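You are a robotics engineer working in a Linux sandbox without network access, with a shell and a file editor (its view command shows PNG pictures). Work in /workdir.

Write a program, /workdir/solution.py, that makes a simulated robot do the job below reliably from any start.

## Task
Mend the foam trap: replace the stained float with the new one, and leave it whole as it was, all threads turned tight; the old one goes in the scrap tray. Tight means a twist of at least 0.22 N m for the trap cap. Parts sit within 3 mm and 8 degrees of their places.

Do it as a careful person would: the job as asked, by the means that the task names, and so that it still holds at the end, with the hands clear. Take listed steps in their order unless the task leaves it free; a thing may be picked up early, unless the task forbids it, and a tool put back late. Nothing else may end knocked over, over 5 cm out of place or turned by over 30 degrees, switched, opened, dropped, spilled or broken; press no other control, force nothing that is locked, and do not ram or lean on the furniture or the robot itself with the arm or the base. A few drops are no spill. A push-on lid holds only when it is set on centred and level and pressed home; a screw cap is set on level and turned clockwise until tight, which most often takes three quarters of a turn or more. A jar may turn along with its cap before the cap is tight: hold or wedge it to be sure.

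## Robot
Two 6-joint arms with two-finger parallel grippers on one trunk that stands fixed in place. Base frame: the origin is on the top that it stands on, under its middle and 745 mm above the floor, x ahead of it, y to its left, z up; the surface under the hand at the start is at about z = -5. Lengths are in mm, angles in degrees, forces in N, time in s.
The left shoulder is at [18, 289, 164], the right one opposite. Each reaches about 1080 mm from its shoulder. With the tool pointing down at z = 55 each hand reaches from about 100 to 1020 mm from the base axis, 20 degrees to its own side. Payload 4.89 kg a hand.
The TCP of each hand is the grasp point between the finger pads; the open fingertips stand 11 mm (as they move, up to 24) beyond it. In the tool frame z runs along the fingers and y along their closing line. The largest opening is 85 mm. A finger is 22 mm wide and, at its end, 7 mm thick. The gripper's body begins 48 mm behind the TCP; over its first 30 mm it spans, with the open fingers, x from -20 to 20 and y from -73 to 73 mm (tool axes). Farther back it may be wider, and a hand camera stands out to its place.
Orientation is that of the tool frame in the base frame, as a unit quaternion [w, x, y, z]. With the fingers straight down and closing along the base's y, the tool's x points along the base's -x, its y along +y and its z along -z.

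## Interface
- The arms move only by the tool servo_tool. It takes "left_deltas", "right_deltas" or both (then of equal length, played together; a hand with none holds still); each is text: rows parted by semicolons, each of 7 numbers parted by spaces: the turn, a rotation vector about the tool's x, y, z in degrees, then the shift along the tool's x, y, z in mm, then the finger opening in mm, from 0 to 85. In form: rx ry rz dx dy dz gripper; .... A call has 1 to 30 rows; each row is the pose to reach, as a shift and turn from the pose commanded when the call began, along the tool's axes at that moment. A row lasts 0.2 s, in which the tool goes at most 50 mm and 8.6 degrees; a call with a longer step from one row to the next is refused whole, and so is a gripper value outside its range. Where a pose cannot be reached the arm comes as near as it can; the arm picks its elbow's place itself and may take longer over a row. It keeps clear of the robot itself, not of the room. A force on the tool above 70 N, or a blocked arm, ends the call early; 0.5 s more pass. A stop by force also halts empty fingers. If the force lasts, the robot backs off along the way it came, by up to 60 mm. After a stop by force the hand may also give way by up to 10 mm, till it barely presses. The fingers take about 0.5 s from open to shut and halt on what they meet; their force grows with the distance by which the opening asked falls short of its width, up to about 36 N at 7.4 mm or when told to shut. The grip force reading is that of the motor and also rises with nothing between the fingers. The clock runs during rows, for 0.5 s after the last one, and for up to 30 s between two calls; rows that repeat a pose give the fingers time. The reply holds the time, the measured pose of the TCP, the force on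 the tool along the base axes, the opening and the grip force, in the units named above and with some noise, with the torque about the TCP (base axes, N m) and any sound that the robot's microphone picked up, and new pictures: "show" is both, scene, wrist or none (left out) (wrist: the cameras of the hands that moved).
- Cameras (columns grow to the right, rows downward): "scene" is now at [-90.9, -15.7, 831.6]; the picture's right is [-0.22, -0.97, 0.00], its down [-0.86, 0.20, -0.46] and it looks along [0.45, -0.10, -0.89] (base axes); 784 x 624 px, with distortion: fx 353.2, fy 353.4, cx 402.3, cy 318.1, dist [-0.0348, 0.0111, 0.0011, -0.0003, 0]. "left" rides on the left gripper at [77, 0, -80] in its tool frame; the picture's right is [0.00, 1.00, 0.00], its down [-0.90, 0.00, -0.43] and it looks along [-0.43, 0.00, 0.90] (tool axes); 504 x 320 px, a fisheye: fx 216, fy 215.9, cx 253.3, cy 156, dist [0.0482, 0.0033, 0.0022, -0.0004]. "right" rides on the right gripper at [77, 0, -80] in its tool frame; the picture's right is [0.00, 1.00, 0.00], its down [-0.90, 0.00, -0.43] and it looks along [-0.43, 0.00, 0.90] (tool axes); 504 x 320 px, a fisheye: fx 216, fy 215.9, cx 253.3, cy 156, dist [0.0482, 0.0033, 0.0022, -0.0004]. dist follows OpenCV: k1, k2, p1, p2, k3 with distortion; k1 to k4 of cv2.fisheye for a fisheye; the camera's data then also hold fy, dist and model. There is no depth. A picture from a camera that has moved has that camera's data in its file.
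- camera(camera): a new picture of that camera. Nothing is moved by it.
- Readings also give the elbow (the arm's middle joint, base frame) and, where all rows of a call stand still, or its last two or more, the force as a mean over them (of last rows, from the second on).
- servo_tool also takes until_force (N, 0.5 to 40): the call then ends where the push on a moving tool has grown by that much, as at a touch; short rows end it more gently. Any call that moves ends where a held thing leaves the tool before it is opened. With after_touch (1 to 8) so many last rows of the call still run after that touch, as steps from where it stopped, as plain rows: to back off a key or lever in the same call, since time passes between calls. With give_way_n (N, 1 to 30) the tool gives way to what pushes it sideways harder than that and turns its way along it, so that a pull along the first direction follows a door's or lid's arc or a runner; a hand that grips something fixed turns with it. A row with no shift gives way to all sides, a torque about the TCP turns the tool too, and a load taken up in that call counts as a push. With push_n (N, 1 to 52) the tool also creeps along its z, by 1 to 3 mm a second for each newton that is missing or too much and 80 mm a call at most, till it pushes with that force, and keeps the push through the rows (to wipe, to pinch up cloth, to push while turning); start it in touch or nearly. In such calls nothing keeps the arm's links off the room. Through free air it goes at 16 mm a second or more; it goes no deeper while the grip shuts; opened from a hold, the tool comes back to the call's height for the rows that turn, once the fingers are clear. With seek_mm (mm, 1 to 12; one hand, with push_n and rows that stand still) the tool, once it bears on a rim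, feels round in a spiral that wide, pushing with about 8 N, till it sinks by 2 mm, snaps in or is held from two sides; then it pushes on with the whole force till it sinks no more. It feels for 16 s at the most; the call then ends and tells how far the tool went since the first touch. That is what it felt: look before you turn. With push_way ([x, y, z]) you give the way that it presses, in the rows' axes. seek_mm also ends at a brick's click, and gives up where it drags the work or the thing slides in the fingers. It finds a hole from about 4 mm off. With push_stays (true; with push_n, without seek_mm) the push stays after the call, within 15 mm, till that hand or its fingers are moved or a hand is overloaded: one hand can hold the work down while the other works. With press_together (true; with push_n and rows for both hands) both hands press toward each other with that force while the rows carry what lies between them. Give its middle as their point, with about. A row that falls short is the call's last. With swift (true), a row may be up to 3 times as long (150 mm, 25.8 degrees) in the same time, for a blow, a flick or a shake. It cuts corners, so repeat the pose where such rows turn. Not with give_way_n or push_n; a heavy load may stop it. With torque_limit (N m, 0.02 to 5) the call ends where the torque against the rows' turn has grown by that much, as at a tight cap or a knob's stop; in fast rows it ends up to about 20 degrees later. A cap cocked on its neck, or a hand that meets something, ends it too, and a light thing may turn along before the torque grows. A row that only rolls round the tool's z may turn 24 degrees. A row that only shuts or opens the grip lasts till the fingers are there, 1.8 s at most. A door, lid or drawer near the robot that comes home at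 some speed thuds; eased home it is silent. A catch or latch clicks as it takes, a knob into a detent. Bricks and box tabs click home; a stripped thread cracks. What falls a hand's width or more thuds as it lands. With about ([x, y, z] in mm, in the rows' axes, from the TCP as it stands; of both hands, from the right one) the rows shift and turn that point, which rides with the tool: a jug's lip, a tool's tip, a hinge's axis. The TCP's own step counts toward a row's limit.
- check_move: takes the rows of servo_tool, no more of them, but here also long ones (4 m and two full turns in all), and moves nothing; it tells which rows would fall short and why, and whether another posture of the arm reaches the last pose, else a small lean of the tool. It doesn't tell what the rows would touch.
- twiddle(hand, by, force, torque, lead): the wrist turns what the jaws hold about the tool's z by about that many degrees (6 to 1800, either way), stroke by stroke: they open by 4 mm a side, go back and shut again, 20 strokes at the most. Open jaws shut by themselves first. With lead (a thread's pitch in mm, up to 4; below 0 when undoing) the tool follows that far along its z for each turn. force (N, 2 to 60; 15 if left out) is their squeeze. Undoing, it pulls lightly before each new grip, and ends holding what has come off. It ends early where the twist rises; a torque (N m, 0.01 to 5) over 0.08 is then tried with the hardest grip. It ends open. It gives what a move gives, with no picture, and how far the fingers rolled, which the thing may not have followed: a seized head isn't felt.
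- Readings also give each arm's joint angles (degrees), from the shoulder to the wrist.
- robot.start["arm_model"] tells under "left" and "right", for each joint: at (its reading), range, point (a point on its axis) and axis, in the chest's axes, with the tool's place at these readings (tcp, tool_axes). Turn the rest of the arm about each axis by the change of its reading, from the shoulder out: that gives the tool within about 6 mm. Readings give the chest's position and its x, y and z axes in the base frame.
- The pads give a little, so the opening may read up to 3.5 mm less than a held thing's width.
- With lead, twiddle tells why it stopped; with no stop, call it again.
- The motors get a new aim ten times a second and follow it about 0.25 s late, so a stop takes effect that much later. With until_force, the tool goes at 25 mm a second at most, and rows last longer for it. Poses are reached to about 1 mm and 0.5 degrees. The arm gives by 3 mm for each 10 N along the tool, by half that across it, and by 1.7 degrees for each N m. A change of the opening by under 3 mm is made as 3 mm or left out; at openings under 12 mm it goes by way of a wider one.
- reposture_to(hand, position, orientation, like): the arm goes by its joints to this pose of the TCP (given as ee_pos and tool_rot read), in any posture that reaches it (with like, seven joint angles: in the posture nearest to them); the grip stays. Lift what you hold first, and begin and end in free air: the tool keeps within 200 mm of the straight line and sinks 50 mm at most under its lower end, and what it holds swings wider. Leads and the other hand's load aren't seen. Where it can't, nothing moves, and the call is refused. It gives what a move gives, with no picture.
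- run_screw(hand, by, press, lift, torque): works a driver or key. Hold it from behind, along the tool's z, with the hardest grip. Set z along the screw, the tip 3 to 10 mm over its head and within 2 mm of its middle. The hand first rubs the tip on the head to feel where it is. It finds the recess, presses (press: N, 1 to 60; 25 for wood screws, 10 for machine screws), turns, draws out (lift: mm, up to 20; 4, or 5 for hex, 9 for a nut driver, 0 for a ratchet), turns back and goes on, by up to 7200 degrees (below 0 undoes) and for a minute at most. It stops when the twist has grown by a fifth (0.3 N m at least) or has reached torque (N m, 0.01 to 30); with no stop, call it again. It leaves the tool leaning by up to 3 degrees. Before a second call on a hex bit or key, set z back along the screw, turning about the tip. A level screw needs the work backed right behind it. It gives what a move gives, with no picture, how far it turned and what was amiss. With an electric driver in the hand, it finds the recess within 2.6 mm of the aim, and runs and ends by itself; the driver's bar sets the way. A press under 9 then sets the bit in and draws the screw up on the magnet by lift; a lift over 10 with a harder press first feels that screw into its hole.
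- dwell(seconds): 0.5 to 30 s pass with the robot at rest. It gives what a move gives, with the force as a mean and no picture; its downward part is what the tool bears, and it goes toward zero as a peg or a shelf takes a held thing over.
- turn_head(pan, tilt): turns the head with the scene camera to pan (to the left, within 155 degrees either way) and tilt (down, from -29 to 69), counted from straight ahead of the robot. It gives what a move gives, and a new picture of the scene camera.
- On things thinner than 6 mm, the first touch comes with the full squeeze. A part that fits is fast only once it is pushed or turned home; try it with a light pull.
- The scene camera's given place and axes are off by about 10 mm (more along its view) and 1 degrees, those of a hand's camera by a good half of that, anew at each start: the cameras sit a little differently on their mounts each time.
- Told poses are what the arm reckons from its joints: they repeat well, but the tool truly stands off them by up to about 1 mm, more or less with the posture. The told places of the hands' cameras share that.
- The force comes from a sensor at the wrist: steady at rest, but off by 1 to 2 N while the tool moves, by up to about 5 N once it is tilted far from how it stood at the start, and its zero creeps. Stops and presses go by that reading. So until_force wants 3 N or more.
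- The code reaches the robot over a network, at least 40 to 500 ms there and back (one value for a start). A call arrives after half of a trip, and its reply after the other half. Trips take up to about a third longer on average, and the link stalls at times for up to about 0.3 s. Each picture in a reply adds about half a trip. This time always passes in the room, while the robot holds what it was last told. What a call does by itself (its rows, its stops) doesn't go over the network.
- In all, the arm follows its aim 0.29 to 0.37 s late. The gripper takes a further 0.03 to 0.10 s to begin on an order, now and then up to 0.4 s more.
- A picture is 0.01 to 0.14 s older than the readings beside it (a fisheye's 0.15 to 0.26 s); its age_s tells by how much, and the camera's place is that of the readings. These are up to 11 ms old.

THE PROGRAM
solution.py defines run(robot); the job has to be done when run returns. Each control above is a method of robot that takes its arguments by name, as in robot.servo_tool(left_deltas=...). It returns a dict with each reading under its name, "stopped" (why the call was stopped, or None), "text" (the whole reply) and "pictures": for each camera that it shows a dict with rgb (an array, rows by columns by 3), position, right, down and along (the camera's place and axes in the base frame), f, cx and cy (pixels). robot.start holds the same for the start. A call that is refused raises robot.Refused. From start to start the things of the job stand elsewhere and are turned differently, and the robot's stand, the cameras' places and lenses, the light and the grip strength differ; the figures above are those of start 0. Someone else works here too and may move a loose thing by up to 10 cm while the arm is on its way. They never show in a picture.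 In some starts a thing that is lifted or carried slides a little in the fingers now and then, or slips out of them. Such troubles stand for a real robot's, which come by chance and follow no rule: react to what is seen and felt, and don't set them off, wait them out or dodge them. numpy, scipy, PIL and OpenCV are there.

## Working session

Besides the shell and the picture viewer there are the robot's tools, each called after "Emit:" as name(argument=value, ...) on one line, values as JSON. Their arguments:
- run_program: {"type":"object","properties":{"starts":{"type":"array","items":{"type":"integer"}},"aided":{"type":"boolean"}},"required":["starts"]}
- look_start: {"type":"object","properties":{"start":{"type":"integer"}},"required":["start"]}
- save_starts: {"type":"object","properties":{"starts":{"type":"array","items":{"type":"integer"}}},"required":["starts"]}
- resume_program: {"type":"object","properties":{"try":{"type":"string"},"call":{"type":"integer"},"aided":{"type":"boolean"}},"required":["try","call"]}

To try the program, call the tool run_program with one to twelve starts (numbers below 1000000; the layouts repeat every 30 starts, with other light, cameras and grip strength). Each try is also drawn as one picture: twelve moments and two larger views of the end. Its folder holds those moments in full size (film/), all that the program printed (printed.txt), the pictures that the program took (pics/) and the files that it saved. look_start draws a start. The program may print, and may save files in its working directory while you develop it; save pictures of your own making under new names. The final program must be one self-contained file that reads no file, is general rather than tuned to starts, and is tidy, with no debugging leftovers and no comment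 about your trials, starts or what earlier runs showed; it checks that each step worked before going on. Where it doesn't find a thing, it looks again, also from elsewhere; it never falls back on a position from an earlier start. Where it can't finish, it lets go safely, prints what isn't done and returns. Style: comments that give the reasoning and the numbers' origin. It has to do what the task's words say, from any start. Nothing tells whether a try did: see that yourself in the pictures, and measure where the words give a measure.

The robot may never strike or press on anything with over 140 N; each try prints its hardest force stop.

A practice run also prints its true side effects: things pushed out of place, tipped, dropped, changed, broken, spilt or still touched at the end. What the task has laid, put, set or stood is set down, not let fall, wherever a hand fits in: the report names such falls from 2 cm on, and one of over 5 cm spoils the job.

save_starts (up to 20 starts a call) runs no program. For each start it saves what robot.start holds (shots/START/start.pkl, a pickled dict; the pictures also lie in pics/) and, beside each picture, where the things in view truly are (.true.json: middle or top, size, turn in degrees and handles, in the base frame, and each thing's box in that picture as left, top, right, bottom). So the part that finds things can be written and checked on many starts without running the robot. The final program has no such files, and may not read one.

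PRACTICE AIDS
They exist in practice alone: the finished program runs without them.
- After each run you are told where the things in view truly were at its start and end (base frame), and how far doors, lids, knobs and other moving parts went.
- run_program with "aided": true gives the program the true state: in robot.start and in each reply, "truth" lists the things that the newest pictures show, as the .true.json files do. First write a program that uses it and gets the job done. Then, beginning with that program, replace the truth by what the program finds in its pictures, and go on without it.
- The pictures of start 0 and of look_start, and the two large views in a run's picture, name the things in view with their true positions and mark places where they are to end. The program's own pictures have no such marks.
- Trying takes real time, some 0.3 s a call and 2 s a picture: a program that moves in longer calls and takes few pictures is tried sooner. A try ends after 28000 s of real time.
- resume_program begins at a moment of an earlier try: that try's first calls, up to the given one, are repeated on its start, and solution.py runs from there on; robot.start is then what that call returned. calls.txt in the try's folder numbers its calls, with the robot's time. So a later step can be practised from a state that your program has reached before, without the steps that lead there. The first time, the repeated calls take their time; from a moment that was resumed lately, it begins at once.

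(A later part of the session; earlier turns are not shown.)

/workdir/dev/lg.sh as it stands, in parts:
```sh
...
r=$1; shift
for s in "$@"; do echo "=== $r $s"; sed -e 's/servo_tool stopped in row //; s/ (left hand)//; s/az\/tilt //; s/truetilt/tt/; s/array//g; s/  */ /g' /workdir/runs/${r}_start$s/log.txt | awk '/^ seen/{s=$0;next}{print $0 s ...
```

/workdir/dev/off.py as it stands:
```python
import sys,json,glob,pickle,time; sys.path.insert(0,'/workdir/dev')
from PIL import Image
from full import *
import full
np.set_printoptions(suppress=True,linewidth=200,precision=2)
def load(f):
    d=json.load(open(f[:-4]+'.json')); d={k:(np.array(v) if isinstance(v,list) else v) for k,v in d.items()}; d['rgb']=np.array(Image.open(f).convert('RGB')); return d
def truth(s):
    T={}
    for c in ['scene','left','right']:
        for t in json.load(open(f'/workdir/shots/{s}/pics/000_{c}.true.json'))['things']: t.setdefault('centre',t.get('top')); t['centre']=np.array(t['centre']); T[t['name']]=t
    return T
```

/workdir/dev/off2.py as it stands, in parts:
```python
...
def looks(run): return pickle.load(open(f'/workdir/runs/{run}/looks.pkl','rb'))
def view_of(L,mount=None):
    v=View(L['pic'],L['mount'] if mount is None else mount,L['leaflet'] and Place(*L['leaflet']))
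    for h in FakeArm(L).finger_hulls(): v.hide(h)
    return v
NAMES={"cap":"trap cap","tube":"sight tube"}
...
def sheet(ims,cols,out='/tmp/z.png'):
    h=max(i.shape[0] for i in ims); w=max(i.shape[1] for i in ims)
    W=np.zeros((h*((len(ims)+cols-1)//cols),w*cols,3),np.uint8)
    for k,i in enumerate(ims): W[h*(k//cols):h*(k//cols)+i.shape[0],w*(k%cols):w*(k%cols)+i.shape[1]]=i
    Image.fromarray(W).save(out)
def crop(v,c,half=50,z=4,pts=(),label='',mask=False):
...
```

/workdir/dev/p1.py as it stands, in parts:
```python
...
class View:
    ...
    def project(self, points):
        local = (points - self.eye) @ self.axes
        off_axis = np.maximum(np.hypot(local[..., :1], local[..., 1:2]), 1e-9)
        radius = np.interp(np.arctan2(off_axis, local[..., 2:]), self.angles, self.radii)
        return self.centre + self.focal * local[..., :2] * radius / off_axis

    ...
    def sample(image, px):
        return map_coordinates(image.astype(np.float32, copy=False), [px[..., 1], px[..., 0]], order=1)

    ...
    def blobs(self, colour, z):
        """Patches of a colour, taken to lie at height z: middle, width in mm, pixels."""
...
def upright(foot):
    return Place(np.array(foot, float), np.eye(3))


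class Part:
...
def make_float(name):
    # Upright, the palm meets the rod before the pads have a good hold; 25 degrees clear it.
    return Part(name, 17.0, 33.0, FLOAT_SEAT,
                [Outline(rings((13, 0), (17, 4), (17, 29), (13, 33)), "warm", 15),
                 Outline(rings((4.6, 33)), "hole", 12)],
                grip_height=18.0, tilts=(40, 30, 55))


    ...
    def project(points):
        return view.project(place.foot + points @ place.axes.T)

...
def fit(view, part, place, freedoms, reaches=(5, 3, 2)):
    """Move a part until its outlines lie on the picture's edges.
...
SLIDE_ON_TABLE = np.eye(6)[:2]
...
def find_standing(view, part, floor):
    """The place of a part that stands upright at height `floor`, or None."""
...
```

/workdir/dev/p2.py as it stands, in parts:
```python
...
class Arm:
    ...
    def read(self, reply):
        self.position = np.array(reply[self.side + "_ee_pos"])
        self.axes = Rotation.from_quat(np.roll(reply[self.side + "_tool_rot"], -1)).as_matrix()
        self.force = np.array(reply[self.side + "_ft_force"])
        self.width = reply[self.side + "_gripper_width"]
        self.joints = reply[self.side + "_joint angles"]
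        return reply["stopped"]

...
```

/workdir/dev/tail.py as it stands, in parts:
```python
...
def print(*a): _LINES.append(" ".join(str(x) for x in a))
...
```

```bash
cd /workdir && sed -n 286,378p dev/p2.py; cat dev/mont.py; cat runs/014_start2/printed.txt | cut -c1-220 | head -150
```

```text
            found += [(*self.trap[:2], r, self.table + h) for r, h in ((56, 32), (42, TUBE_SEAT), (4, ROD_TOP))]
        if self.tray and "tray" not in but:
            corners = self.tray.foot + np.array([(x, y, 0) for x in (-27, 27) for y in (-27, 27)]) @ self.tray.axes.T
            found += [(x, y, 34, self.table + TRAY[2]) for x, y, _ in corners]
        for part in self.parts:
            if part.place and part is not self.held and part not in but and not (part.mounted and "trap" in but):
                top = part.hull()[:, 2].max()
                found += [(*part.point(h)[:2], part.radius, top) for h in np.linspace(0, part.height, 3)]
        return np.array(found)

    def gaps(self, balls, but=()):
        """How far each ball is from the nearest obstacle."""
        cylinders = self.obstacles(but)
        beside = apart(balls[:, None], cylinders) - cylinders[:, 2]
        above = balls[:, 2:3] - cylinders[:, 3]
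        gaps = np.where((beside > 0) & (above > 0), np.hypot(beside, above), np.maximum(beside, above)).min(1)
        if self.leaflet:
            across, upward, before = leaflet_frame(self.leaflet, balls[:, :3]).T
            outside = np.max([np.abs(across) - LEAFLET_SIZE[0] / 2, upward - LEAFLET_SIZE[1], before], axis=0)
            gaps = np.minimum(gaps, outside - 8)    # its place is known to about 8 mm
        return gaps - balls[:, 3]

    def clearance(self, pose, opening, but=()):
        """The least gap round the hand, and what it holds, at this pose."""
        balls = self.arm.balls(pose, opening)
        if self.held:
            rim = pose.tcp + self.held.hull(self.hold)[::4] @ facing(*pose[1:]).T
            balls = np.vstack([balls, np.c_[rim, np.full(len(rim), 2.0)]])
        return self.gaps(balls, but).min()

    def way_to(self, pose):
        """Up, across and down; across at a height that clears everything by 15 mm."""
        start = self.arm.aim
        hang = 25.0
        if self.held:
            hang = max(hang, *(-(self.held.hull(self.hold) @ facing(*p[1:]).T)[:, 2].min() for p in (start, pose)))
        # The tube is the tallest thing that someone might have put in the way, the trap the tallest of all.
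        tallest = self.tube.height
        line = np.linspace(np.hstack(start), np.hstack(pose), 16)
        if self.trap is None or apart(line, self.trap).min() < 100:
            tallest = BUTTON_TOP + 5 if self.cap.mounted else ROD_TOP
        lowest = max(start.tcp[2], pose.tcp[2], self.table + tallest + 12 + hang)

        def least_gap(z):
            return min(self.gaps(self.arm.balls(Pose(np.array([x, y, z]), *angles), self.arm.width)).min()
                       for x, y, _, *angles in line)

        enough = min(12.0, least_gap(lowest + 200) - 1)
        z = next(z for z in lowest + np.arange(0, 201, 20) if least_gap(z) >= enough)
        return [p._replace(tcp=np.array([*p.tcp[:2], z])) for p in (start, pose)] + [pose]

    def go(self, pose):
        stopped = self.arm.move(*self.way_to(pose))
        self.check_grip()
        if stopped:
            raise Trouble("the arm was stopped on its way: " + stopped)

    def choose(self, poses, opening, but=()):
        """Of these poses (the earlier the better) one with room round the hand that the arm can reach, or None."""
        ranked = []
        for order, pose in enumerate(poses):
            roll = self.arm.wrist(pose)[2]
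            # Of the azimuths that differ by full turns, only that near the upright hand's is the wrist's own.
            upright_roll = self.arm.wrist(Pose(pose.tcp, 130.0, 0.0))[2] + pose.azimuth - 130
            room = self.clearance(pose, opening, but)
            if abs(roll) < 165 and abs(roll - upright_roll) < 120 and room > 2:
                ranked.append((0.03 * abs(roll) + 5 * (order // len(AZIMUTHS)) - min(room, 15), order))
        for _, order in sorted(ranked)[:60]:
            if self.arm.reaches(*self.way_to(poses[order])):
                return poses[order]
        return None

    def grips(self, part):
        """The poses in which a part can be gripped where it stands."""
        # A tilted finger's corner reaches lower, by a millimetre for each 10 degrees.
        return [Pose(part.point(part.grip_height) + tilt / 10 * UP - GRIP_DEPTH * facing(azimuth, tilt)[:, 2],
                     azimuth, tilt) for tilt in part.tilts for azimuth in AZIMUTHS]

    def standing(self, foot, azimuth):
        """The pose that stands the held part upright with its foot there."""
        axis = self.hold.axes[:, 2]
        tilt = np.degrees(np.arctan2(axis[0], -axis[2]))
        return Pose(foot - facing(azimuth, tilt) @ self.hold.foot, azimuth, tilt)

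    def free_spots(self):
        """Places on the bare mat to stand a part: with room for the hand, near the trap, in easy reach."""
        spots = bench_grid(15, self.table).reshape(-1, 3)
        # Pointing straight down, the hand gets no nearer than 280 mm to its arm's foot.
        reach = apart(spots, self.arm.foot)
        room = self.gaps(np.c_[spots + 10 * UP, np.zeros(len(spots))])
        merit = np.minimum(room, 130) - 0.1 * apart(spots, self.trap) + 0.2 * np.minimum(reach, 390)
        merit[(reach < 290) | (reach > 800) | (room < 45) | (spots[:, 0] < 100)] = -np.inf
        for i in np.argsort(-merit)[:np.isfinite(merit).sum()]:
import sys
from PIL import Image, ImageDraw
# mont.py cols scale files...
cols=int(sys.argv[1]); sc=float(sys.argv[2]); fs=sys.argv[3:]
ims=[Image.open(f).convert('RGB') for f in fs]
w=int(max(i.width for i in ims)*sc); h=int(max(i.height for i in ims)*sc)
W=Image.new('RGB',(w*cols,h*((len(ims)+cols-1)//cols)))
for k,(f,i) in enumerate(zip(fs,ims)):
    i=i.resize((int(i.width*sc),int(i.height*sc)),Image.LANCZOS); ImageDraw.Draw(i).text((3,3),f[-40:],fill=(255,255,0)); W.paste(i,(w*(k%cols),h*(k//cols)))
W.save('/tmp/z.png')
off 1.0 free None p [ -0.7   0.4 132. ] az 135 F [ 1.   0.4 -0.5] T [-0.04, 0.15, -0.01] w 52.4  t 318.6
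off 1.0  as was asked; the commanded p p [ -0.2   0.1 115.8] az 135 F [ 1.2 -0.1  0.4] T [-0.03, 0.11, -0.01] w 52.4  t 321.6
      stopped in row 11 (left hand): the force on the tool changed by as much as was asked; the commanded pose now lies on the row's line, as far along as the tool got
      dwell F [1.  0.1 0.3]
off 2.0 free None p [ -1.1   1.1 131.7] az 135 F [-0.1 -0.6 -1.8] T [0.08, -0.01, -0.02] w 52.4  t 327.0
off 2.0  as was asked; the commanded p p [ -0.8   1.  116.3] az 135 F [ 1.4 -1.3  0.5] T [-0.02, 0.0, -0.03] w 52.4  t 329.9
      stopped in row 11 (left hand): the force on the tool changed by as much as was asked; the commanded pose now lies on the row's line, as far along as the tool got
      dwell F [ 1.3 -1.2 -0.1]
off 3.0 free None p [ -2.4   2.4 132. ] az 135 F [ 0.5 -0.6 -0.8] T [0.09, 0.08, -0.02] w 52.4  t 335.2
off 3.0  as was asked; the commanded p p [ -1.6   1.2 116.5] az 135 F [ 1.5 -0.6  0.9] T [-0.03, 0.09, -0.01] w 52.4  t 338.1
      stopped in row 11 (left hand): the force on the tool changed by as much as was asked; the commanded pose now lies on the row's line, as far along as the tool got
      dwell F [ 2.7 -2.7  0.4]
off 4.0 free None p [ -3.5   3.  131.8] az 135 F [ 0.2  0.2 -0.7] T [-0.01, 0.03, -0.02] w 52.4  t 347.3
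off 4.0  as was asked; the commanded p p [ -2.5   2.  116.8] az 135 F [ 2.1 -1.5  0.1] T [0.04, 0.12, -0.01] w 52.4  t 350.0
      stopped in row 10 (left hand): the force on the tool changed by as much as was asked; the commanded pose now lies on the row's line, as far along as the tool got
      dwell F [ 1.8 -1.4 -0.1]
off 6.0 free None p [ -3.8   4.7 131.6] az 135 F [ 1.   0.3 -1.7] T [-0.04, 0.14, -0.02] w 52.4  t 359.3
off 6.0  as was asked; the commanded p p [ -3.8   3.6 117.7] az 135 F [ 1.  -1.3 -0.5] T [0.05, 0.02, -0.02] w 52.4  t 361.9
      stopped in row 9 (left hand): the force on the tool changed by as much as was asked; the commanded pose now lies on the row's line, as far along as the tool got
      dwell F [ 2.6 -2.2 -0.4]
off -2.0 free None p [  1.4  -1.8 131.7] az 135 F [-0.3  1.9 -1.5] T [0.08, 0.17, -0.03] w 52.4  t 371.1
off -2.0  as was asked; the commanded p p [  1.6  -2.1 126.2] az 135 F [ 0.3 -0.1  0. ] T [0.02, 0.06, -0.02] w 52.4  t 373.1
      stopped in row 6 (left hand): the force on the tool changed by as much as was asked; the commanded pose now lies on the row's line, as far along as the tool got
      dwell F [ 0.6 -0.2 -0.3]
off -3.0 free None p [  1.5  -2.2 132.8] az 135 F [ 0.5 -0.1 -0.9] T [0.01, 0.08, -0.02] w 52.4  t 381.2
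off -3.0  as was asked; the commanded p p [  2.5  -2.8 125.8] az 135 F [ 0.8  0.1 -0.4] T [-0.03, 0.1, -0.02] w 52.4  t 383.2
      stopped in row 6 (left hand): the force on the tool changed by as much as was asked; the commanded pose now lies on the row's line, as far along as the tool got
      dwell F [ 0.7  0.2 -0.8]
off -4.0 free None p [  3.2  -2.9 132.5] az 135 F [-0.1  0.1 -0.8] T [-0.02, -0.02, -0.03] w 52.4  t 389.0
off -4.0  as was asked; the commanded p p [  3.   -3.2 125.1] az 135 F [ 0.5 -0.6  0.4] T [0.07, 0.05, -0.03] w 52.4  t 391.0
      stopped in row 6 (left hand): the force on the tool changed by as much as was asked; the commanded pose now lies on the row's line, as far along as the tool got
      dwell F [ 0.5 -0.7  0.1]
   true sight tube [  3.   -2.7 102.7] 2 -87.0 [56.0, 148.0]
seat  as was asked; the commanded p p [  1.   -1.1 115.7] az 135 F [ 0.9 -0.2  0. ] T [0.02, 0.14, -0.01] w 52.4  t 399.3
clock: 399.3
left_ee_pos: [176.0, 89.6, 115.0]
left_tool_rot: [0.0, 0.382, 0.924, 0.0]
left_ft_force: [0.9, -0.2, 0.0]
left_ft_torque: [0.02, 0.14, -0.01]
left_gripper_width: 52.4
left_gripper_force: 26.5
left_joint angles: [48.2, -13.7, 0.0, 137.9, 124.1, 90.0, 3.3]
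left_elbow: [-11.9, 491.1, 576.9]
right_ee_pos: [-210.2, -885.0, 429.9]
right_tool_rot: [0.0, 0.924, 0.383, 0.0]
right_ft_force: [-1.2, 1.8, -0.1]
right_ft_torque: [-0.24, -0.16, 0.01]
right_gripper_width: 85.1
right_gripper_force: 0.0
right_joint angles: [-134.6, 5.1, 0.0, 72.4, 77.5, 90.0, 0.4]
right_elbow: [38.1, -452.2, 587.2]
left joints allow a turn about the tool's z of: [170.0, -170.0]
chest position: [-0.0, -0.1, 164.1]
chest axes: [[1.0, 0.0, 0.0], [0.0, 1.0, 0.0], [0.0, 0.0, 1.0]]
head pan, tilt: [0.0, 62.0]
stopped in row 13 (left hand): the force on the tool changed by as much as was asked; the commanded pose now lies on the row's line, as far along as the tool got
   true sight tube [ 0.  -0.7 85.7] 0 -86.0 [40.0, 130.0]
   true trap cap [ 111.  -135.7   14.7] 0 -90.0 [0.0, 29.0]
   true trap cap [  0.   -0.7 178.7] 0 35.0 [164.0, 193.0]
cap off 1.0  as was asked; the commanded p p [ -0.4  -0.5 163.4] az 260 F [ 0.4  0.7 -1.1] T [-0.01, 0.1, -0.02] w 52.1  t 418.6
cap off 1.5  as was asked; the commanded p p [ -0.6  -1.5 164.6] az 260 F [ 0.5  0.9 -0.4] T [0.05, 0.09, -0.02] w 52.1  t 423.7
cap off 2.0  as was asked; the commanded p p [ -0.7  -2.4 165.3] az 260 F [ 0.8 -0.4  0.5] T [0.08, 0.12, -0.03] w 52.1  t 428.5
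cap off 3.0  as was asked; the commanded p p [ -0.5  -3.4 165.3] az 260 F [1.6 0.2 0.5] T [-0.05, 0.21, -0.02] w 52.1  t 433.2
cap off -1.5  as was asked; the commanded p p [  0.    1.2 164. ] az 260 F [ 0.2 -0.5 -1.4] T [0.07, 0.04, -0.03] w 52.1  t 439.6
cap off -2.0  as was asked; the commanded p p [  0.8   2.3 165.5] az 260 F [ 0.9  0.3 -0.7] T [-0.07, 0.12, -0.02] w 52.1  t 448.4
cap off -3.0  as was asked; the commanded p p [  0.7   2.4 165.5] az 260 F [ 0.9 -0.7  0.2] T [0.05, 0.1, -0.03] w 52.1  t 453.1
cap off 0.0  as was asked; the commanded p p [ -0.2   0.  155.4] az 260 F [1.5 0.  1. ] T [0.06, 0.2, 0.0] w 52.1  t 462.7
   true trap cap [  0.    0.3 144.7] 0 35.0 [129.0, 158.0]
stroke None p [ -0.5   0.  153.7] az -40 F [0.3 0.1 0.2] T [0.01, -0.12, -0.03] w 52.1  t 470.2
   true trap cap [  0.    0.3 142.7] 0 95.0 [128.0, 157.0]
back None p [ -0.2  -0.1 153.5] az 260 F [ 0.1 -0.7 -0.6] T [0.11, 0.02, -0.02] w 66.3  t 477.3
shut None p [ -0.3  -0.1 153.6] az 260 F [ 0.3 -0.5 -0.4] T [0.07, 0.06, -0.02] w 52.1  t 479.0
stroke None p [ -0.4   0.  152.2] az -40 F [0.2 0.2 0.3] T [0.16, -0.27, -0.07] w 52.1  t 486.2
   true trap cap [  0.    0.3 141.7] 0 155.0 [127.0, 156.0]
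back None p [ -0.1  -0.2 152.1] az 260 F [ 0.5  0.3 -0.8] T [-0.03, 0.1, -0.03] w 66.3  t 493.3
shut None p [ -0.3  -0.2 152.2] az 260 F [ 2.4 -1.7 -1. ] T [0.14, 0.21, -0.01] w 52.1  t 495.0
stroke None p [ -0.4  -0.2 151.1] az -40 F [0.3 0.7 0.8] T [0.05, -0.17, -0.04] w 52.1  t 502.1
   true trap cap [  0.    0.3 140.7] 0 -145.0 [125.0, 154.0]
back None p [  0.   -0.2 150.9] az 260 F [ 0.1 -0.5 -0.3] T [0.09, 0.03, -0.03] w 66.3  t 509.2
shut None p [ -0.2  -0.3 151. ] az 260 F [ 0.3 -0.4  0. ] T [0.24, 0.14, 0.0] w 52.1  t 510.9
stroke None p [ -0.2  -0.2 150.5] az 140 F [-0.1 -2.  -0.3] T [0.38, -0.12, -0.07] w 52.1  t 514.1
   true trap cap [  0.    0.3 139.7] 0 95.0 [125.0, 154.0]
slow eft hand): the torque grew by  p [ -0.1   0.  150.2] az 76 F [ 1.5 -0.8 -0.8] T [-0.17, -0.22, -0.21] w 52.1  t 525.3
clock: 525.3
left_ee_pos: [174.9, 90.7, 149.5]
left_tool_rot: [-0.001, 0.79, 0.613, 0.0]
left_ft_force: [1.5, -0.8, -0.8]
left_ft_torque: [-0.17, -0.22, -0.21]
left_gripper_width: 52.1
left_gripper_force: 26.5
left_joint angles: [48.3, -17.3, 0.0, 134.3, 116.9, 90.1, -56.1]
left_elbow: [-28.9, 509.9, 570.0]
right_ee_pos: [-210.2, -885.0, 429.9]
right_tool_rot: [0.0, 0.924, 0.383, 0.0]
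right_ft_force: [-0.6, 1.4, -0.5]
right_ft_torque: [-0.18, -0.08, 0.02]
right_gripper_width: 85.1
right_gripper_force: 0.0
right_joint angles: [-134.6, 5.1, 0.0, 72.4, 77.5, 90.0, 0.4]
right_elbow: [38.1, -452.2, 587.2]
left joints allow a turn about the tool's z of: [120.0, -230.0]
chest position: [-0.0, -0.1, 164.1]
chest axes: [[1.0, 0.0, 0.0], [0.0, 1.0, 0.0], [0.0, 0.0, 1.0]]
head pan, tilt: [0.0, 62.0]
stopped in row 16 (left hand): the torque grew by the amount asked; the commanded pose is now the measured one
   true trap cap [  0.    0.3 139.7] 0 31.0 [125.0, 154.0]
dwell None p [ -0.1  -0.1 150.2] az 76 F [-0.3  1.4  1.9] T [0.02, 0.54, -0.22] w 52.1  t 527.4
open None p [ -0.1  -0.1 150.1] az 76 F [ 0.6  0.5 -0.7] T [-0.06, 0.1, -0.03] w 66.3  t 529.1
   true trap cap [  0.    0.3 139.7] 0 31.0 [125.0, 154.0]
unstroke None p [ -0.3   0.  151.2] az 261 F [ 1.9 -0.2 -3.5] T [-0.02, -0.01, -0.01] w 52.8  t 540.7
   true trap cap [  0.    0.3 140.7] 0 -28.0 [126.0, 155.0]
back None p [ -0.3  -0.7 151.4] az -39 F [-0.3  0.  -0.3] T [0.01, -0.04, -0.02] w 65.9  t 547.7
shut None p [  0.   -0.6 151.6] az -39 F [0.1 0.4 0.1] T [-0.22, 0.2, -0.03] w 52.8  t 549.4
unstroke None p [ -0.3  -0.2 152.9] az 261 F [ 0.5 -0.6 -0.6] T [0.11, 0.07, -0.03] w 52.8  t 556.6
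   true trap cap [  0.    0.3 142.7] 0 -87.0 [127.0, 156.0]
back None p [ -0.2  -0.5 152.7] az -39 F [ 1.1  0.5 -0.1] T [-0.06, 0.17, -0.02] w 65.9  t 563.6
shut None p [ -0.1  -0.1 153. ] az -39 F [ 0.4  0.8 -0.2] T [-0.1, 0.09, -0.03] w 52.8  t 565.4
unstroke None p [ -0.4  -0.3 154. ] az 261 F [ 0.5  0.9 -0.2] T [-0.12, 0.09, -0.06] w 52.8  t 572.5
   true trap cap [  0.    0.3 143.7] 0 -147.0 [128.0, 157.0]
back None p [ -0.2  -0.6 153.9] az -39 F [ 0.7 -0.3 -0.3] T [0.05, 0.12, -0.03] w 65.9  t 579.6
shut None p [  0.   -0.4 154.1] az -39 F [ 0.8 -0.1 -0.2] T [0.04, 0.11, -0.03] w 52.8  t 581.3
unstroke None p [ -0.3  -0.1 154.4] az 81 F [ 1.6  1.5 -0.1] T [-0.16, 0.48, -0.02] w 52.4  t 584.4
   true trap cap [  0.    0.3 143.7] 0 -26.0 [129.0, 158.0]
pull  as was asked; the commanded p p [ -0.3  -0.1 154.4] az 81 F [ 1.   1.2 -0.4] T [-0.11, 0.29, -0.05] w 52.4  t 586.2
more None p [ -0.5   0.  154.5] az 111 F [1.  0.4 0.3] T [-0.13, 0.4, -0.05] w 52.4  t 589.2
   true trap cap [  0.    0.3 144.7] 0 4.0 [129.0, 158.0]
pull  as was asked; the commanded p p [ -0.6   0.  154.5] az 111 F [1.2 0.2 0.4] T [0.01, 0.2, -0.03] w 52.4  t 591.1
more None p [ -0.7   0.  154.7] az 140 F [1.1 0.4 0.1] T [-0.07, 0.18, -0.03] w 52.4  t 594.1
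   true trap cap [  0.    0.3 144.7] 0 34.0 [129.0, 158.0]
pull None p [ -0.6  -0.7 166.9] az 140 F [ 0.8  0.3 -1.6] T [-0.03, 0.12, -0.04] w 52.4  t 597.0
   true trap cap [  0.   -0.7 156.7] 1 34.0 [141.0, 170.0]
```

View /workdir/start0/pics/000_scene.png

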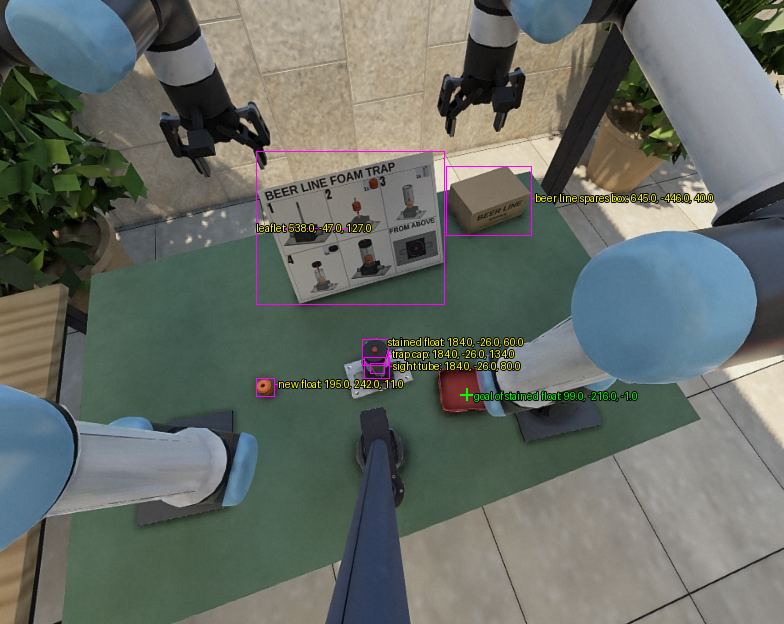

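```bash
cd /workdir && cat > /tmp/d.py <<'E'
exec(open('/workdir/dev/off2.py').read())
import os
ims=[]
for run in sorted(os.listdir('runs')):
    if not os.path.exists(f'runs/{run}/looks.pkl'): continue
    for i,L in enumerate(looks(run)):
        for n,t in L['truth'].items():
            if n in('sight tube','trap cap','new float','stained float') and t.get('tilt',0)>8 and NAMES.get(L['held'],L['held'])!=n:
                print(run,i,n,t['centre'],t['tilt'],t['yaw'],L['pos'])
                v=view_of(L); ims.append(crop(v,v.project(np.array(t['centre'],float)),60,2.5,label=f'{run} {i}'))
sheet(ims[:16],4)
print(looks('013_start4')[24]['truth']['new float'])
E
python3 /tmp/d.py
```

```text
013_start5 21 sight tube [-37.0, -132.0, 25.0] 90 86.0 [ 106.7 -155.3  123.5]
013_start5 22 sight tube [-37.0, -132.0, 25.0] 90 86.0 [260.2  59.8 298.3]
013_start5 23 sight tube [-37.0, -132.0, 25.0] 90 86.0 [ 299.5 -120.3  298.2]
013_start5 24 sight tube [-37.0, -132.0, 25.0] 90 86.0 [ 219.2 -140.2  298.5]
013_start5 25 sight tube [-37.0, -132.0, 25.0] 90 86.0 [329.5 189.9 298. ]
013_start5 26 sight tube [-37.0, -132.0, 25.0] 90 86.0 [239.6 169.9 297.8]
013_start9 33 sight tube [448.0, 489.0, 23.0] 90 3.0 [419.2 341.5 122.4]
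013_start9 34 sight tube [448.0, 489.0, 23.0] 90 3.0 [259.5  59.9 294.7]
013_start9 35 sight tube [448.0, 489.0, 23.0] 90 3.0 [ 298.7 -120.1  293.3]
013_start9 36 sight tube [448.0, 489.0, 23.0] 90 3.0 [ 219.3 -140.3  293. ]
013_start9 37 sight tube [448.0, 489.0, 23.0] 90 3.0 [329.8 189.7 296. ]
013_start9 38 sight tube [448.0, 489.0, 23.0] 90 3.0 [239.9 169.5 295.7]
{'name': 'new float', 'centre': [320.0, 106.0, 7.0], 'size': [34.0, 34.0, 33.0], 'yaw': 71.0, 'tilt': 0, 'foot_top_z': [-9.0, 24.0]}
```

View /tmp/z.png

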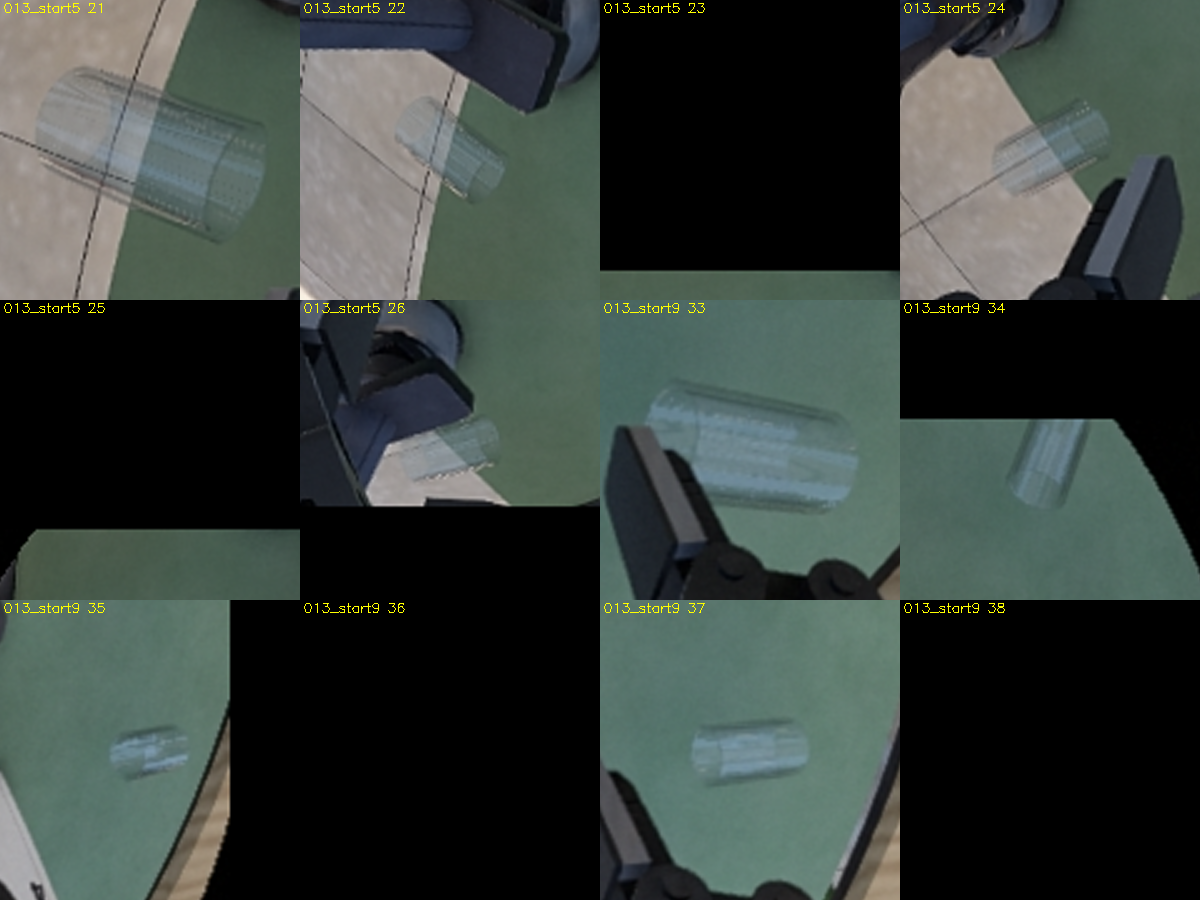

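```bash
cd /workdir && cat > /tmp/e.py <<'E'
exec(open('/workdir/dev/off2.py').read())
ims=[]
def clear(v):
    pale=v.channel['pale']; green=-v.channel['dark']; red=v.channel['red']
    mat=(v.mask['mat']&(v.open>0))
    level=np.median(pale[mat])
    filled=np.clip(np.where(mat,pale,level),0,255).astype(np.uint8)
    local=cv2.medianBlur(filled,151)
    return (pale>local+12.0)&(green>1.15*red)&(green>95)
for run,i in [('013_start5',21),('013_start5',24),('013_start9',33),('013_start9',37),('013_start9',35),('013_start2',25)]:
    L=looks(run)[i]; v=view_of(L); t=time.time(); m=clear(v); print(time.time()-t)
    im=np.array(v.picture['rgb']).copy(); im[m&(v.open>0)]=(255,0,255); ims.append(im)
sheet(ims,2)
ims=[]
Ls=looks('013_start4')
for i in range(22,36):
    L=Ls[i]; v=view_of(L); t=L['truth'].get('new float')
    if not t: continue
    p=make_float('new float'); r=find_standing(v,p,L['table'])
    bl=[(np.round(m[:2]),round(w),np.percentile(v.sample(v.channel['red'],px),85).round()) for m,w,px in v.blobs('warm',L['table']+16) if w>10]
    print(i,t['centre'],r and r.foot,bl,fit(v,p,upright([*t['centre'][:2],L['table']]),SLIDE_ON_TABLE)[1])
    ims.append(crop(v,v.project(np.array(t['centre'],float)),60,2,label=f'{i}',mask=True))
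sheet(ims[:10],5,'/tmp/z2.png')
E
python3 /tmp/e.py
```

```text
0.0023992061614990234
0.002179384231567383
0.002320528030395508
0.002293109893798828
0.002413511276245117
0.0025634765625
22 [320.0, 106.0, 7.0] [319.87 108.45 -10.12] [(array([319., 109.]), 44, np.float32(194.0)), (array([ 279., -114.]), 45, np.float32(77.0))] 0.875
23 [320.0, 106.0, 7.0] [319.64 108.37 -10.12] [(array([319., 109.]), 44, np.float32(193.0)), (array([ 279., -114.]), 45, np.float32(76.0))] 0.8958333333333334
24 [320.0, 106.0, 7.0] [319.07 108.25 -10.12] [(array([319., 109.]), 43, np.float32(192.0)), (array([ 277., -112.]), 27, np.float32(88.0))] 0.9270833333333334
25 [320.0, 106.0, 7.0] [320.35 106.96 -10.12] [(array([ 278., -128.]), 40, np.float32(87.0)), (array([ 332., -147.]), 15, np.float32(88.0)), (array([249., -68.]), 14, np.float32(80.0)), (array([298., -48.]), 11, np.float32(59.0)), (array([320., 105.]), 38, np.float32(191.0))] 0.5208333333333334
26 [320.0, 106.0, 7.0] None [(array([270., -55.]), 14, np.float32(77.0)), (array([302., -47.]), 13, np.float32(61.0)), (array([320., 106.]), 39, np.float32(197.0))] 0.4375
27 [320.0, 106.0, 7.0] [320.08 106.8  -10.12] [(array([ 277., -135.]), 40, np.float32(92.0)), (array([278., -55.]), 11, np.float32(72.0)), (array([320., 105.]), 39, np.float32(191.0))] 0.53125
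28 [320.0, 106.0, 7.0] None [(array([272., -54.]), 14, np.float32(70.0)), (array([300., -47.]), 14, np.float32(64.0)), (array([320., 106.]), 40, np.float32(198.0))] 0.4583333333333333
29 [320.0, 106.0, 7.0] [319.76 106.81 -10.12] [(array([ 278., -129.]), 41, np.float32(90.0)), (array([243., -72.]), 16, np.float32(93.0)), (array([297., -49.]), 11, np.float32(52.0)), (array([320., 106.]), 39, np.float32(194.0))] 0.5416666666666666
30 [320.0, 106.0, 7.0] None [(array([282., -52.]), 20, np.float32(78.0)), (array([320., 106.]), 40, np.float32(198.0))] 0.4375
31 [320.0, 106.0, 7.0] [320.09 106.82 -10.12] [(array([ 277., -129.]), 38, np.float32(91.0)), (array([239., -75.]), 10, np.float32(86.0)), (array([290., -51.]), 16, np.float32(74.0)), (array([320., 106.]), 39, np.float32(190.0))] 0.5208333333333334
32 [320.0, 106.0, 7.0] None [(array([285., -50.]), 21, np.float32(74.0)), (array([320., 106.]), 39, np.float32(197.0))] 0.4375
33 [320.0, 106.0, 7.0] [320.88 104.43 -10.12] [(array([ 278., -130.]), 42, np.float32(90.0)), (array([284., -53.]), 18, np.float32(80.0)), (array([320., 105.]), 38, np.float32(191.0))] 0.5416666666666666
34 [320.0, 106.0, 7.0] [319.46 105.02 -10.12] [(array([273., -54.]), 16, np.float32(73.0)), (array([303., -49.]), 13, np.float32(61.0)), (array([320., 106.]), 39, np.float32(195.0))] 0.5520833333333334
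35 [320.0, 106.0, 7.0] [319.52 105.42 -10.12] [(array([295., -51.]), 19, np.float32(65.0)), (array([320., 106.]), 36, np.float32(191.0))] 0.5526315789473685
```

View /tmp/z.png

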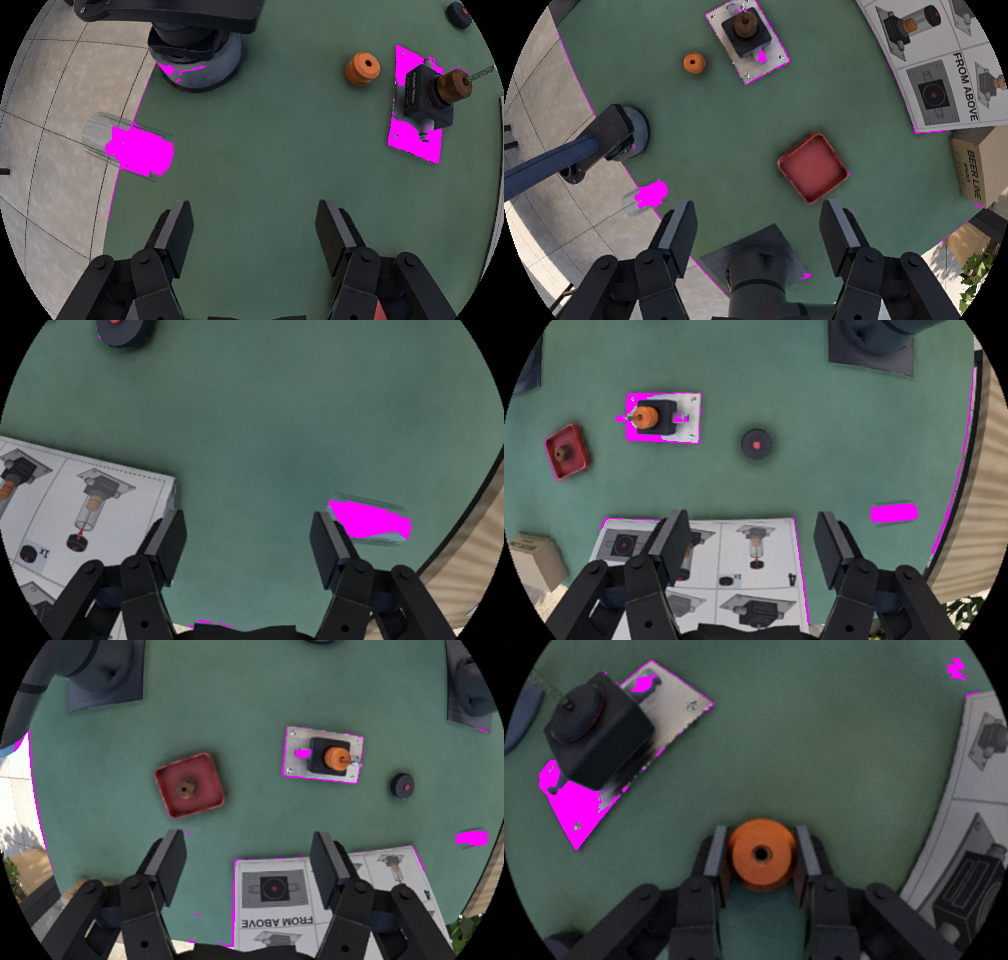

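View /tmp/z2.png

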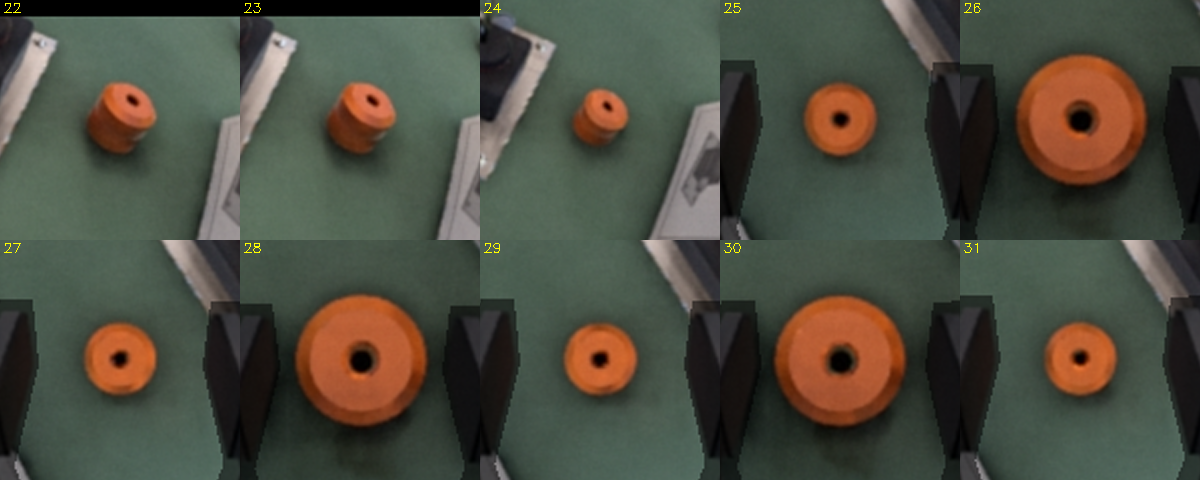

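```bash
cd /workdir && grep -h -B3 -A1 "left the tool\|slipped out" runs/013_start{5,9,8}/log.txt | grep -v "  seen" | sed -e 's/servo_tool stopped in row //; s/ (left hand)//; s/array//g; s/  */ /g' | cut -c1-200; grep -h survey runs/013_start{5,9,8}/log.txt | cut -c1-200; sed -n '78,86p' runs/013_start5/calls.txt | cut -c1-300; ls runs/013_start5; grep -c . runs/013_start5/calls.txt; grep -l "slipped out" runs/01[23]*/log.txt
```

```text
[44 153s pic11] hold cap False az/tilt [284.7 0. ] mid_t [ 0.1 -0. 11.9] lean 0.3 h 134.9 w 52.0 ERR [-0.3 -0.6 -1.6] TRUE_T [-0.4 -0.4 10.3] truetilt 1
[46 156s pic12] hold cap False az/tilt [284.7 0. ] mid_t [ 0.1 -0. 11.9] lean 0.5 h 151.2 w 52.0 ERR [-1.1 0.4 -1.3] TRUE_T [ 0.8 -1. 10.6] truetilt 1
 [48 159s] 12: the held thing left the tool [374.6, 180.0, 175.5] [-0.4, -0.2, -0.5] w 0.0 {'heard': 'thud'}
The cap has to be taken again: it has slipped out
--
[78 201s pic19] hold tube True az/tilt [135. 0.] mid_t [-0.2 -0.1 32. ] lean 0.0 h 40.0 w 52.4 ERR [-0.7 -0.4 -1. ] TRUE_T [-0.5 0.7 31. ] truetilt 0
[81 208s pic20] hold tube True az/tilt [135. 0.] mid_t [ 5. -0.4 29.2] lean 2.2 h 154.5 w 52.4 ERR [-4.4 3.4 1.4] TRUE_T [-0.5 0.3 30.6] truetilt 0
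 [83 213s] 22: the held thing left the tool [101.3, -149.4, 226.7] [0.3, 0.5, -0.3] w 0.0 {'heard': 'thud'}
The tube has to be taken again: it has slipped out
Stopped: the tube is nowhere in sight. Not done: taking the tube off; putting the stained float in the tray; putting the new float on the rod; putting the tube back; putting the cap back; turning the 
--
[147 337s pic31] hold tube True az/tilt [195. 0.] mid_t [-0.1 0.1 31.4] lean 0.0 h 0.0 w 52.1 ERR [ 0.9 0.8 -0.5] TRUE_T [ 1. -0.4 30.9] truetilt 0
[149 339s pic32] hold tube True az/tilt [195. 0.] mid_t [-1.3 -0. 55.8] lean 0.6 h 5.6 w 51.7 ERR [ 1.7 0.7 -1. ] TRUE_T [ 0.6 -0.3 54.8] truetilt 0
 [151 342s] 7: the held thing left the tool [417.1, 340.1, 249.4] [0.2, 0.2, -0.4] w 0.0 {'heard': 'thud'}
The tube has to be taken again: it has slipped out
Stopped: the tube is nowhere in sight. Not done: putting the tube back; putting the cap back; turning the cap tight.
--
[117 462s pic27] hold new float True az/tilt [120. 40.] mid_t [-3.7 -0.1 14.3] lean 0.0 h -0.0 w 33.6 ERR [-0.6 0.4 -0. ] TRUE_T [-4.2 0.3 13.9] truetilt 0
[119 465s pic28] hold new float False az/tilt [120. 40.] mid_t [-3.7 -0.1 14.3] lean 0.4 h 29.7 w 33.6 ERR [-0.4 0.3 -0.3] TRUE_T [-3.8 0.1 13.8] truetilt 0
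 [121 468s] 8: the held thing left the tool [220.4, 12.5, 174.0] [-0.5, -0.1, 1.7] w 0.0 {'heard': 'thud'}
The new float has to be taken again: it has slipped out
Stopped: the hand can't get at the new float. Not done: putting the new float on the rod; putting the tube back; putting the cap back; turning the cap tight.
[33 41s pic9] survey trap [294.7  20.   -2. ] mount [ 0.1 -2.6  0.   0.5  0.5  0.3] tray [ 289.1 -246.2   -2. ] new [193.5  23.   -2. ] leaflet [ 521. -102.   -2.]
[33 49s pic9] survey trap [264.7  16.4  -3.5] mount [ 3.   1.6  0.3  0.1  0.5 -0.8] tray [ 322.1 -223.1   -3.5] new [ 124.3 -134.5   -3.5] leaflet [472.   59.   -3.5]
[33 49s pic9] survey trap [262.   41.8  -6.5] mount [ -2.3  -2.7 -10.6  -0.1  -0.   -0.3] tray [364.1 -97.   -6.5] new [108.9 -91.9  -6.5] leaflet [507.   66.   -6.5]
78 201.2 s camera
79 206.4 s servo_tool
80 207.6 s servo_tool
81 207.7 s camera
82 208.1 s check_move
83 213.1 s servo_tool
84 213.4 s check_move
85 219.2 s servo_tool
86 219.3 s camera
calls.txt
film
film.png
log.txt
looks.pkl
pics
printed.txt
solution.py
97
runs/013_start1/log.txt
runs/013_start5/log.txt
runs/013_start8/log.txt
runs/013_start9/log.txt
```

```bash
cd /workdir && cat > /tmp/f.py <<'E'
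exec(open('/workdir/dev/off2.py').read())
for s in range(0,30):
    T=truth(s)
    if s==0: print({k:{a:b for a,b in t.items() if a!='box'} for k,t in T.items()})
    print(s,*[(k[:7],*t['centre'][:2].astype(int).tolist(),t.get('yaw')) for k,t in T.items() if k not in('sight tube','stained float')])
E
python3 /tmp/f.py | sed "s/'//g; s/\.0//g; s/, / /g" | cut -c1-900; python3 dev/mont.py 5 0.32 $(for s in 1 2 3 4 5 6 7 8 9 10 11 12 13 14 15 16 17 18 19 20; do echo shots/$s/pics/000_scene.png; done)
```

```text
{new float: {name: new float centre: array([195. 242.  11.]) size: [34 34 33] yaw: -46 tilt: 0 foot_top_z: [-5 28]} sight tube: {name: sight tube centre: array([184. -26.  80.]) size: [52 52 90] yaw: -83 tilt: 0 foot_top_z: [35 125]} trap cap: {name: trap cap centre: array([184. -26. 134.]) size: [54 54 29] yaw: -83 tilt: 0 foot_top_z: [120 149]} stained float: {name: stained float centre: array([184. -26.  60.]) size: [34 34 33] yaw: -83 tilt: 0 foot_top_z: [44 77]} scrap tray: {name: scrap tray top: [99 -216 -1] size: [104 94] yaw: -98 centre: array([  99. -216.   -1.])} leaflet: {name: leaflet centre: array([538. -47. 127.]) size: [420 193 265] yaw: -82 tilt: 0 foot_top_z: [-5 260]} beer line spares box: {name: beer line spares box centre: array([ 645. -446.   40.]) size: [200 130 90] yaw: -76 tilt: 0 foot_top_z: [-5 85]}}
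0 (new flo 195 242 -46) (trap ca 184 -26 -83) (scrap t 99 -216 -98) (leaflet 538 -47 -82) (beer li 645 -446 -76)
1 (new flo 104 90 140) (trap ca 234 43 -96) (scrap t 228 -123 -97) (leaflet 480 101 -103)
2 (new flo 315 117 -174) (trap ca 175 91 -87) (scrap t 118 -142 -63) (leaflet 494 184 -82)
3 (new flo 355 5 -48) (trap ca 258 -25 -92) (scrap t 272 -210 -127) (leaflet 553 -16 -106) (beer li 650 -510 -85)
4 (new flo 320 106 71) (trap ca 220 92 -88) (scrap t 281 -117 -63) (leaflet 488 -26 -91)
5 (new flo 194 23 -8) (trap ca 296 20 -92) (scrap t 282 -250 -82) (beer li 693 -461 -85)
6 (new flo 288 117 90) (trap ca 198 0 -92) (scrap t 131 -174 -80) (leaflet 526 9 -106) (beer li 595 -481 -85)
7 (new flo 368 185 122) (trap ca 211 94 -86) (scrap t 273 -123 -78) (leaflet 513 187 -84)
8 (new flo 109 -91 -93) (trap ca 262 42 -92) (scrap t 364 -100 -99) (leaflet 597 82 -80) (beer li 657 -441 -85)
9 (new flo 125 -134 -32) (trap ca 265 17 -94) (scrap t 323 -230 -73) (leaflet 567 65 -87) (beer li 640 -481 -87)
10 (new flo 323 220 -12) (trap ca 283 -30 -93) (scrap t 348 -198 -63) (leaflet 573 -134 -87) (beer li 670 -519 -86)
11 (new flo 137 129 145) (trap ca 222 -56 -94) (scrap t 180 -295 -117) (leaflet 524 -34 -76) (beer li 598 -553 -87)
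12 (new flo 181 0 34) (trap ca 259 14 -91) (scrap t 272 -178 -80) (leaflet 565 65 -80) (beer li 657 -465 -84)
13 (new flo 387 -80 29) (trap ca 284 20 -88) (scrap t 357 -195 -101) (leaflet 616 -44 -101) (beer li 708 -438 -81)
14 (new flo 130 158 -111) (trap ca 150 17 -84) (scrap t 165 -133 -83) (leaflet 457 215 -66)
15 (new flo 241 -83 135) (trap ca 178 74 -95) (scrap t 118 -176 -119) (beer li 545 -430 -88) (leaflet 428 83 -87)
16 (new flo 114 84 30) (trap ca 205 -19 -96) (scrap t 190 -202 -114) (leaflet 451 -153 -84) (beer li 568 -527 -89)
17 (new flo 279 182 -113) (trap ca 250 -56 -96) (scrap t 117 -228 -65) (leaflet 480 -205 -95) (beer li 606 -568 -89)
18 (new flo 302 88 147) (trap ca 186 127 -86) (scrap t 238 -112 -101) (leaflet 457 124 -88)
19 (new flo 332 256 -39) (trap ca 262 150 -85) (scrap t 191 -47 -111) (leaflet 504 271 -88)
20 (new flo 250 74 -132) (trap ca 179 29 -88) (scrap t 140 -165 -108) (beer li 606 -425 -81) (leaflet 453 -41 -83)
21 (new flo 251 166 20) (trap ca 232 32 -92) (scrap t 243 -227 -71) (leaflet 481 -35 -84) (beer li 622 -455 -85)
22 (new flo 204 224 -103) (trap ca 254 50 -84) (scrap t 280 -178 -75) (leaflet 507 82 -98) (beer li 714 -371 -77)
23 (new flo 156 93 128) (trap ca 240 66 -88) (scrap t 209 -176 -77) (leaflet 545 138 -71) (beer li 662 -393 -81)
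24 (new flo 263 234 103) (trap ca 232 57 -86) (scrap t 178 -158 -107) (leaflet 489 11 -107)
25 (new flo 208 215 -85) (trap ca 276 7 -92) (scrap t 213 -162 -120) (leaflet 473 96 -98) (beer li 672 -476 -85)
26 (new flo 128 70 -21) (trap ca 211 -16 -87) (scrap t 129 -158 -110) (leaflet 456 22 -88) (beer li 644 -465 -80)
27 (new flo 279 -91 -69) (trap ca 170 -29 -85) (scrap t 202 -267 -118) (leaflet 430 57 -89) (beer li 618 -463 -78)
28 (new flo 263 253 26) (trap ca 275 133 -90) (scrap t 271 -23 -98) (leaflet 620 73 -95) (beer li 682 -340 -83)
29 (new flo 323 116 101) (trap ca 281 -10 -91) (scrap t 261 -168 -110) (leaflet 622 -29 -90) (beer li 680 -490 -84)
```

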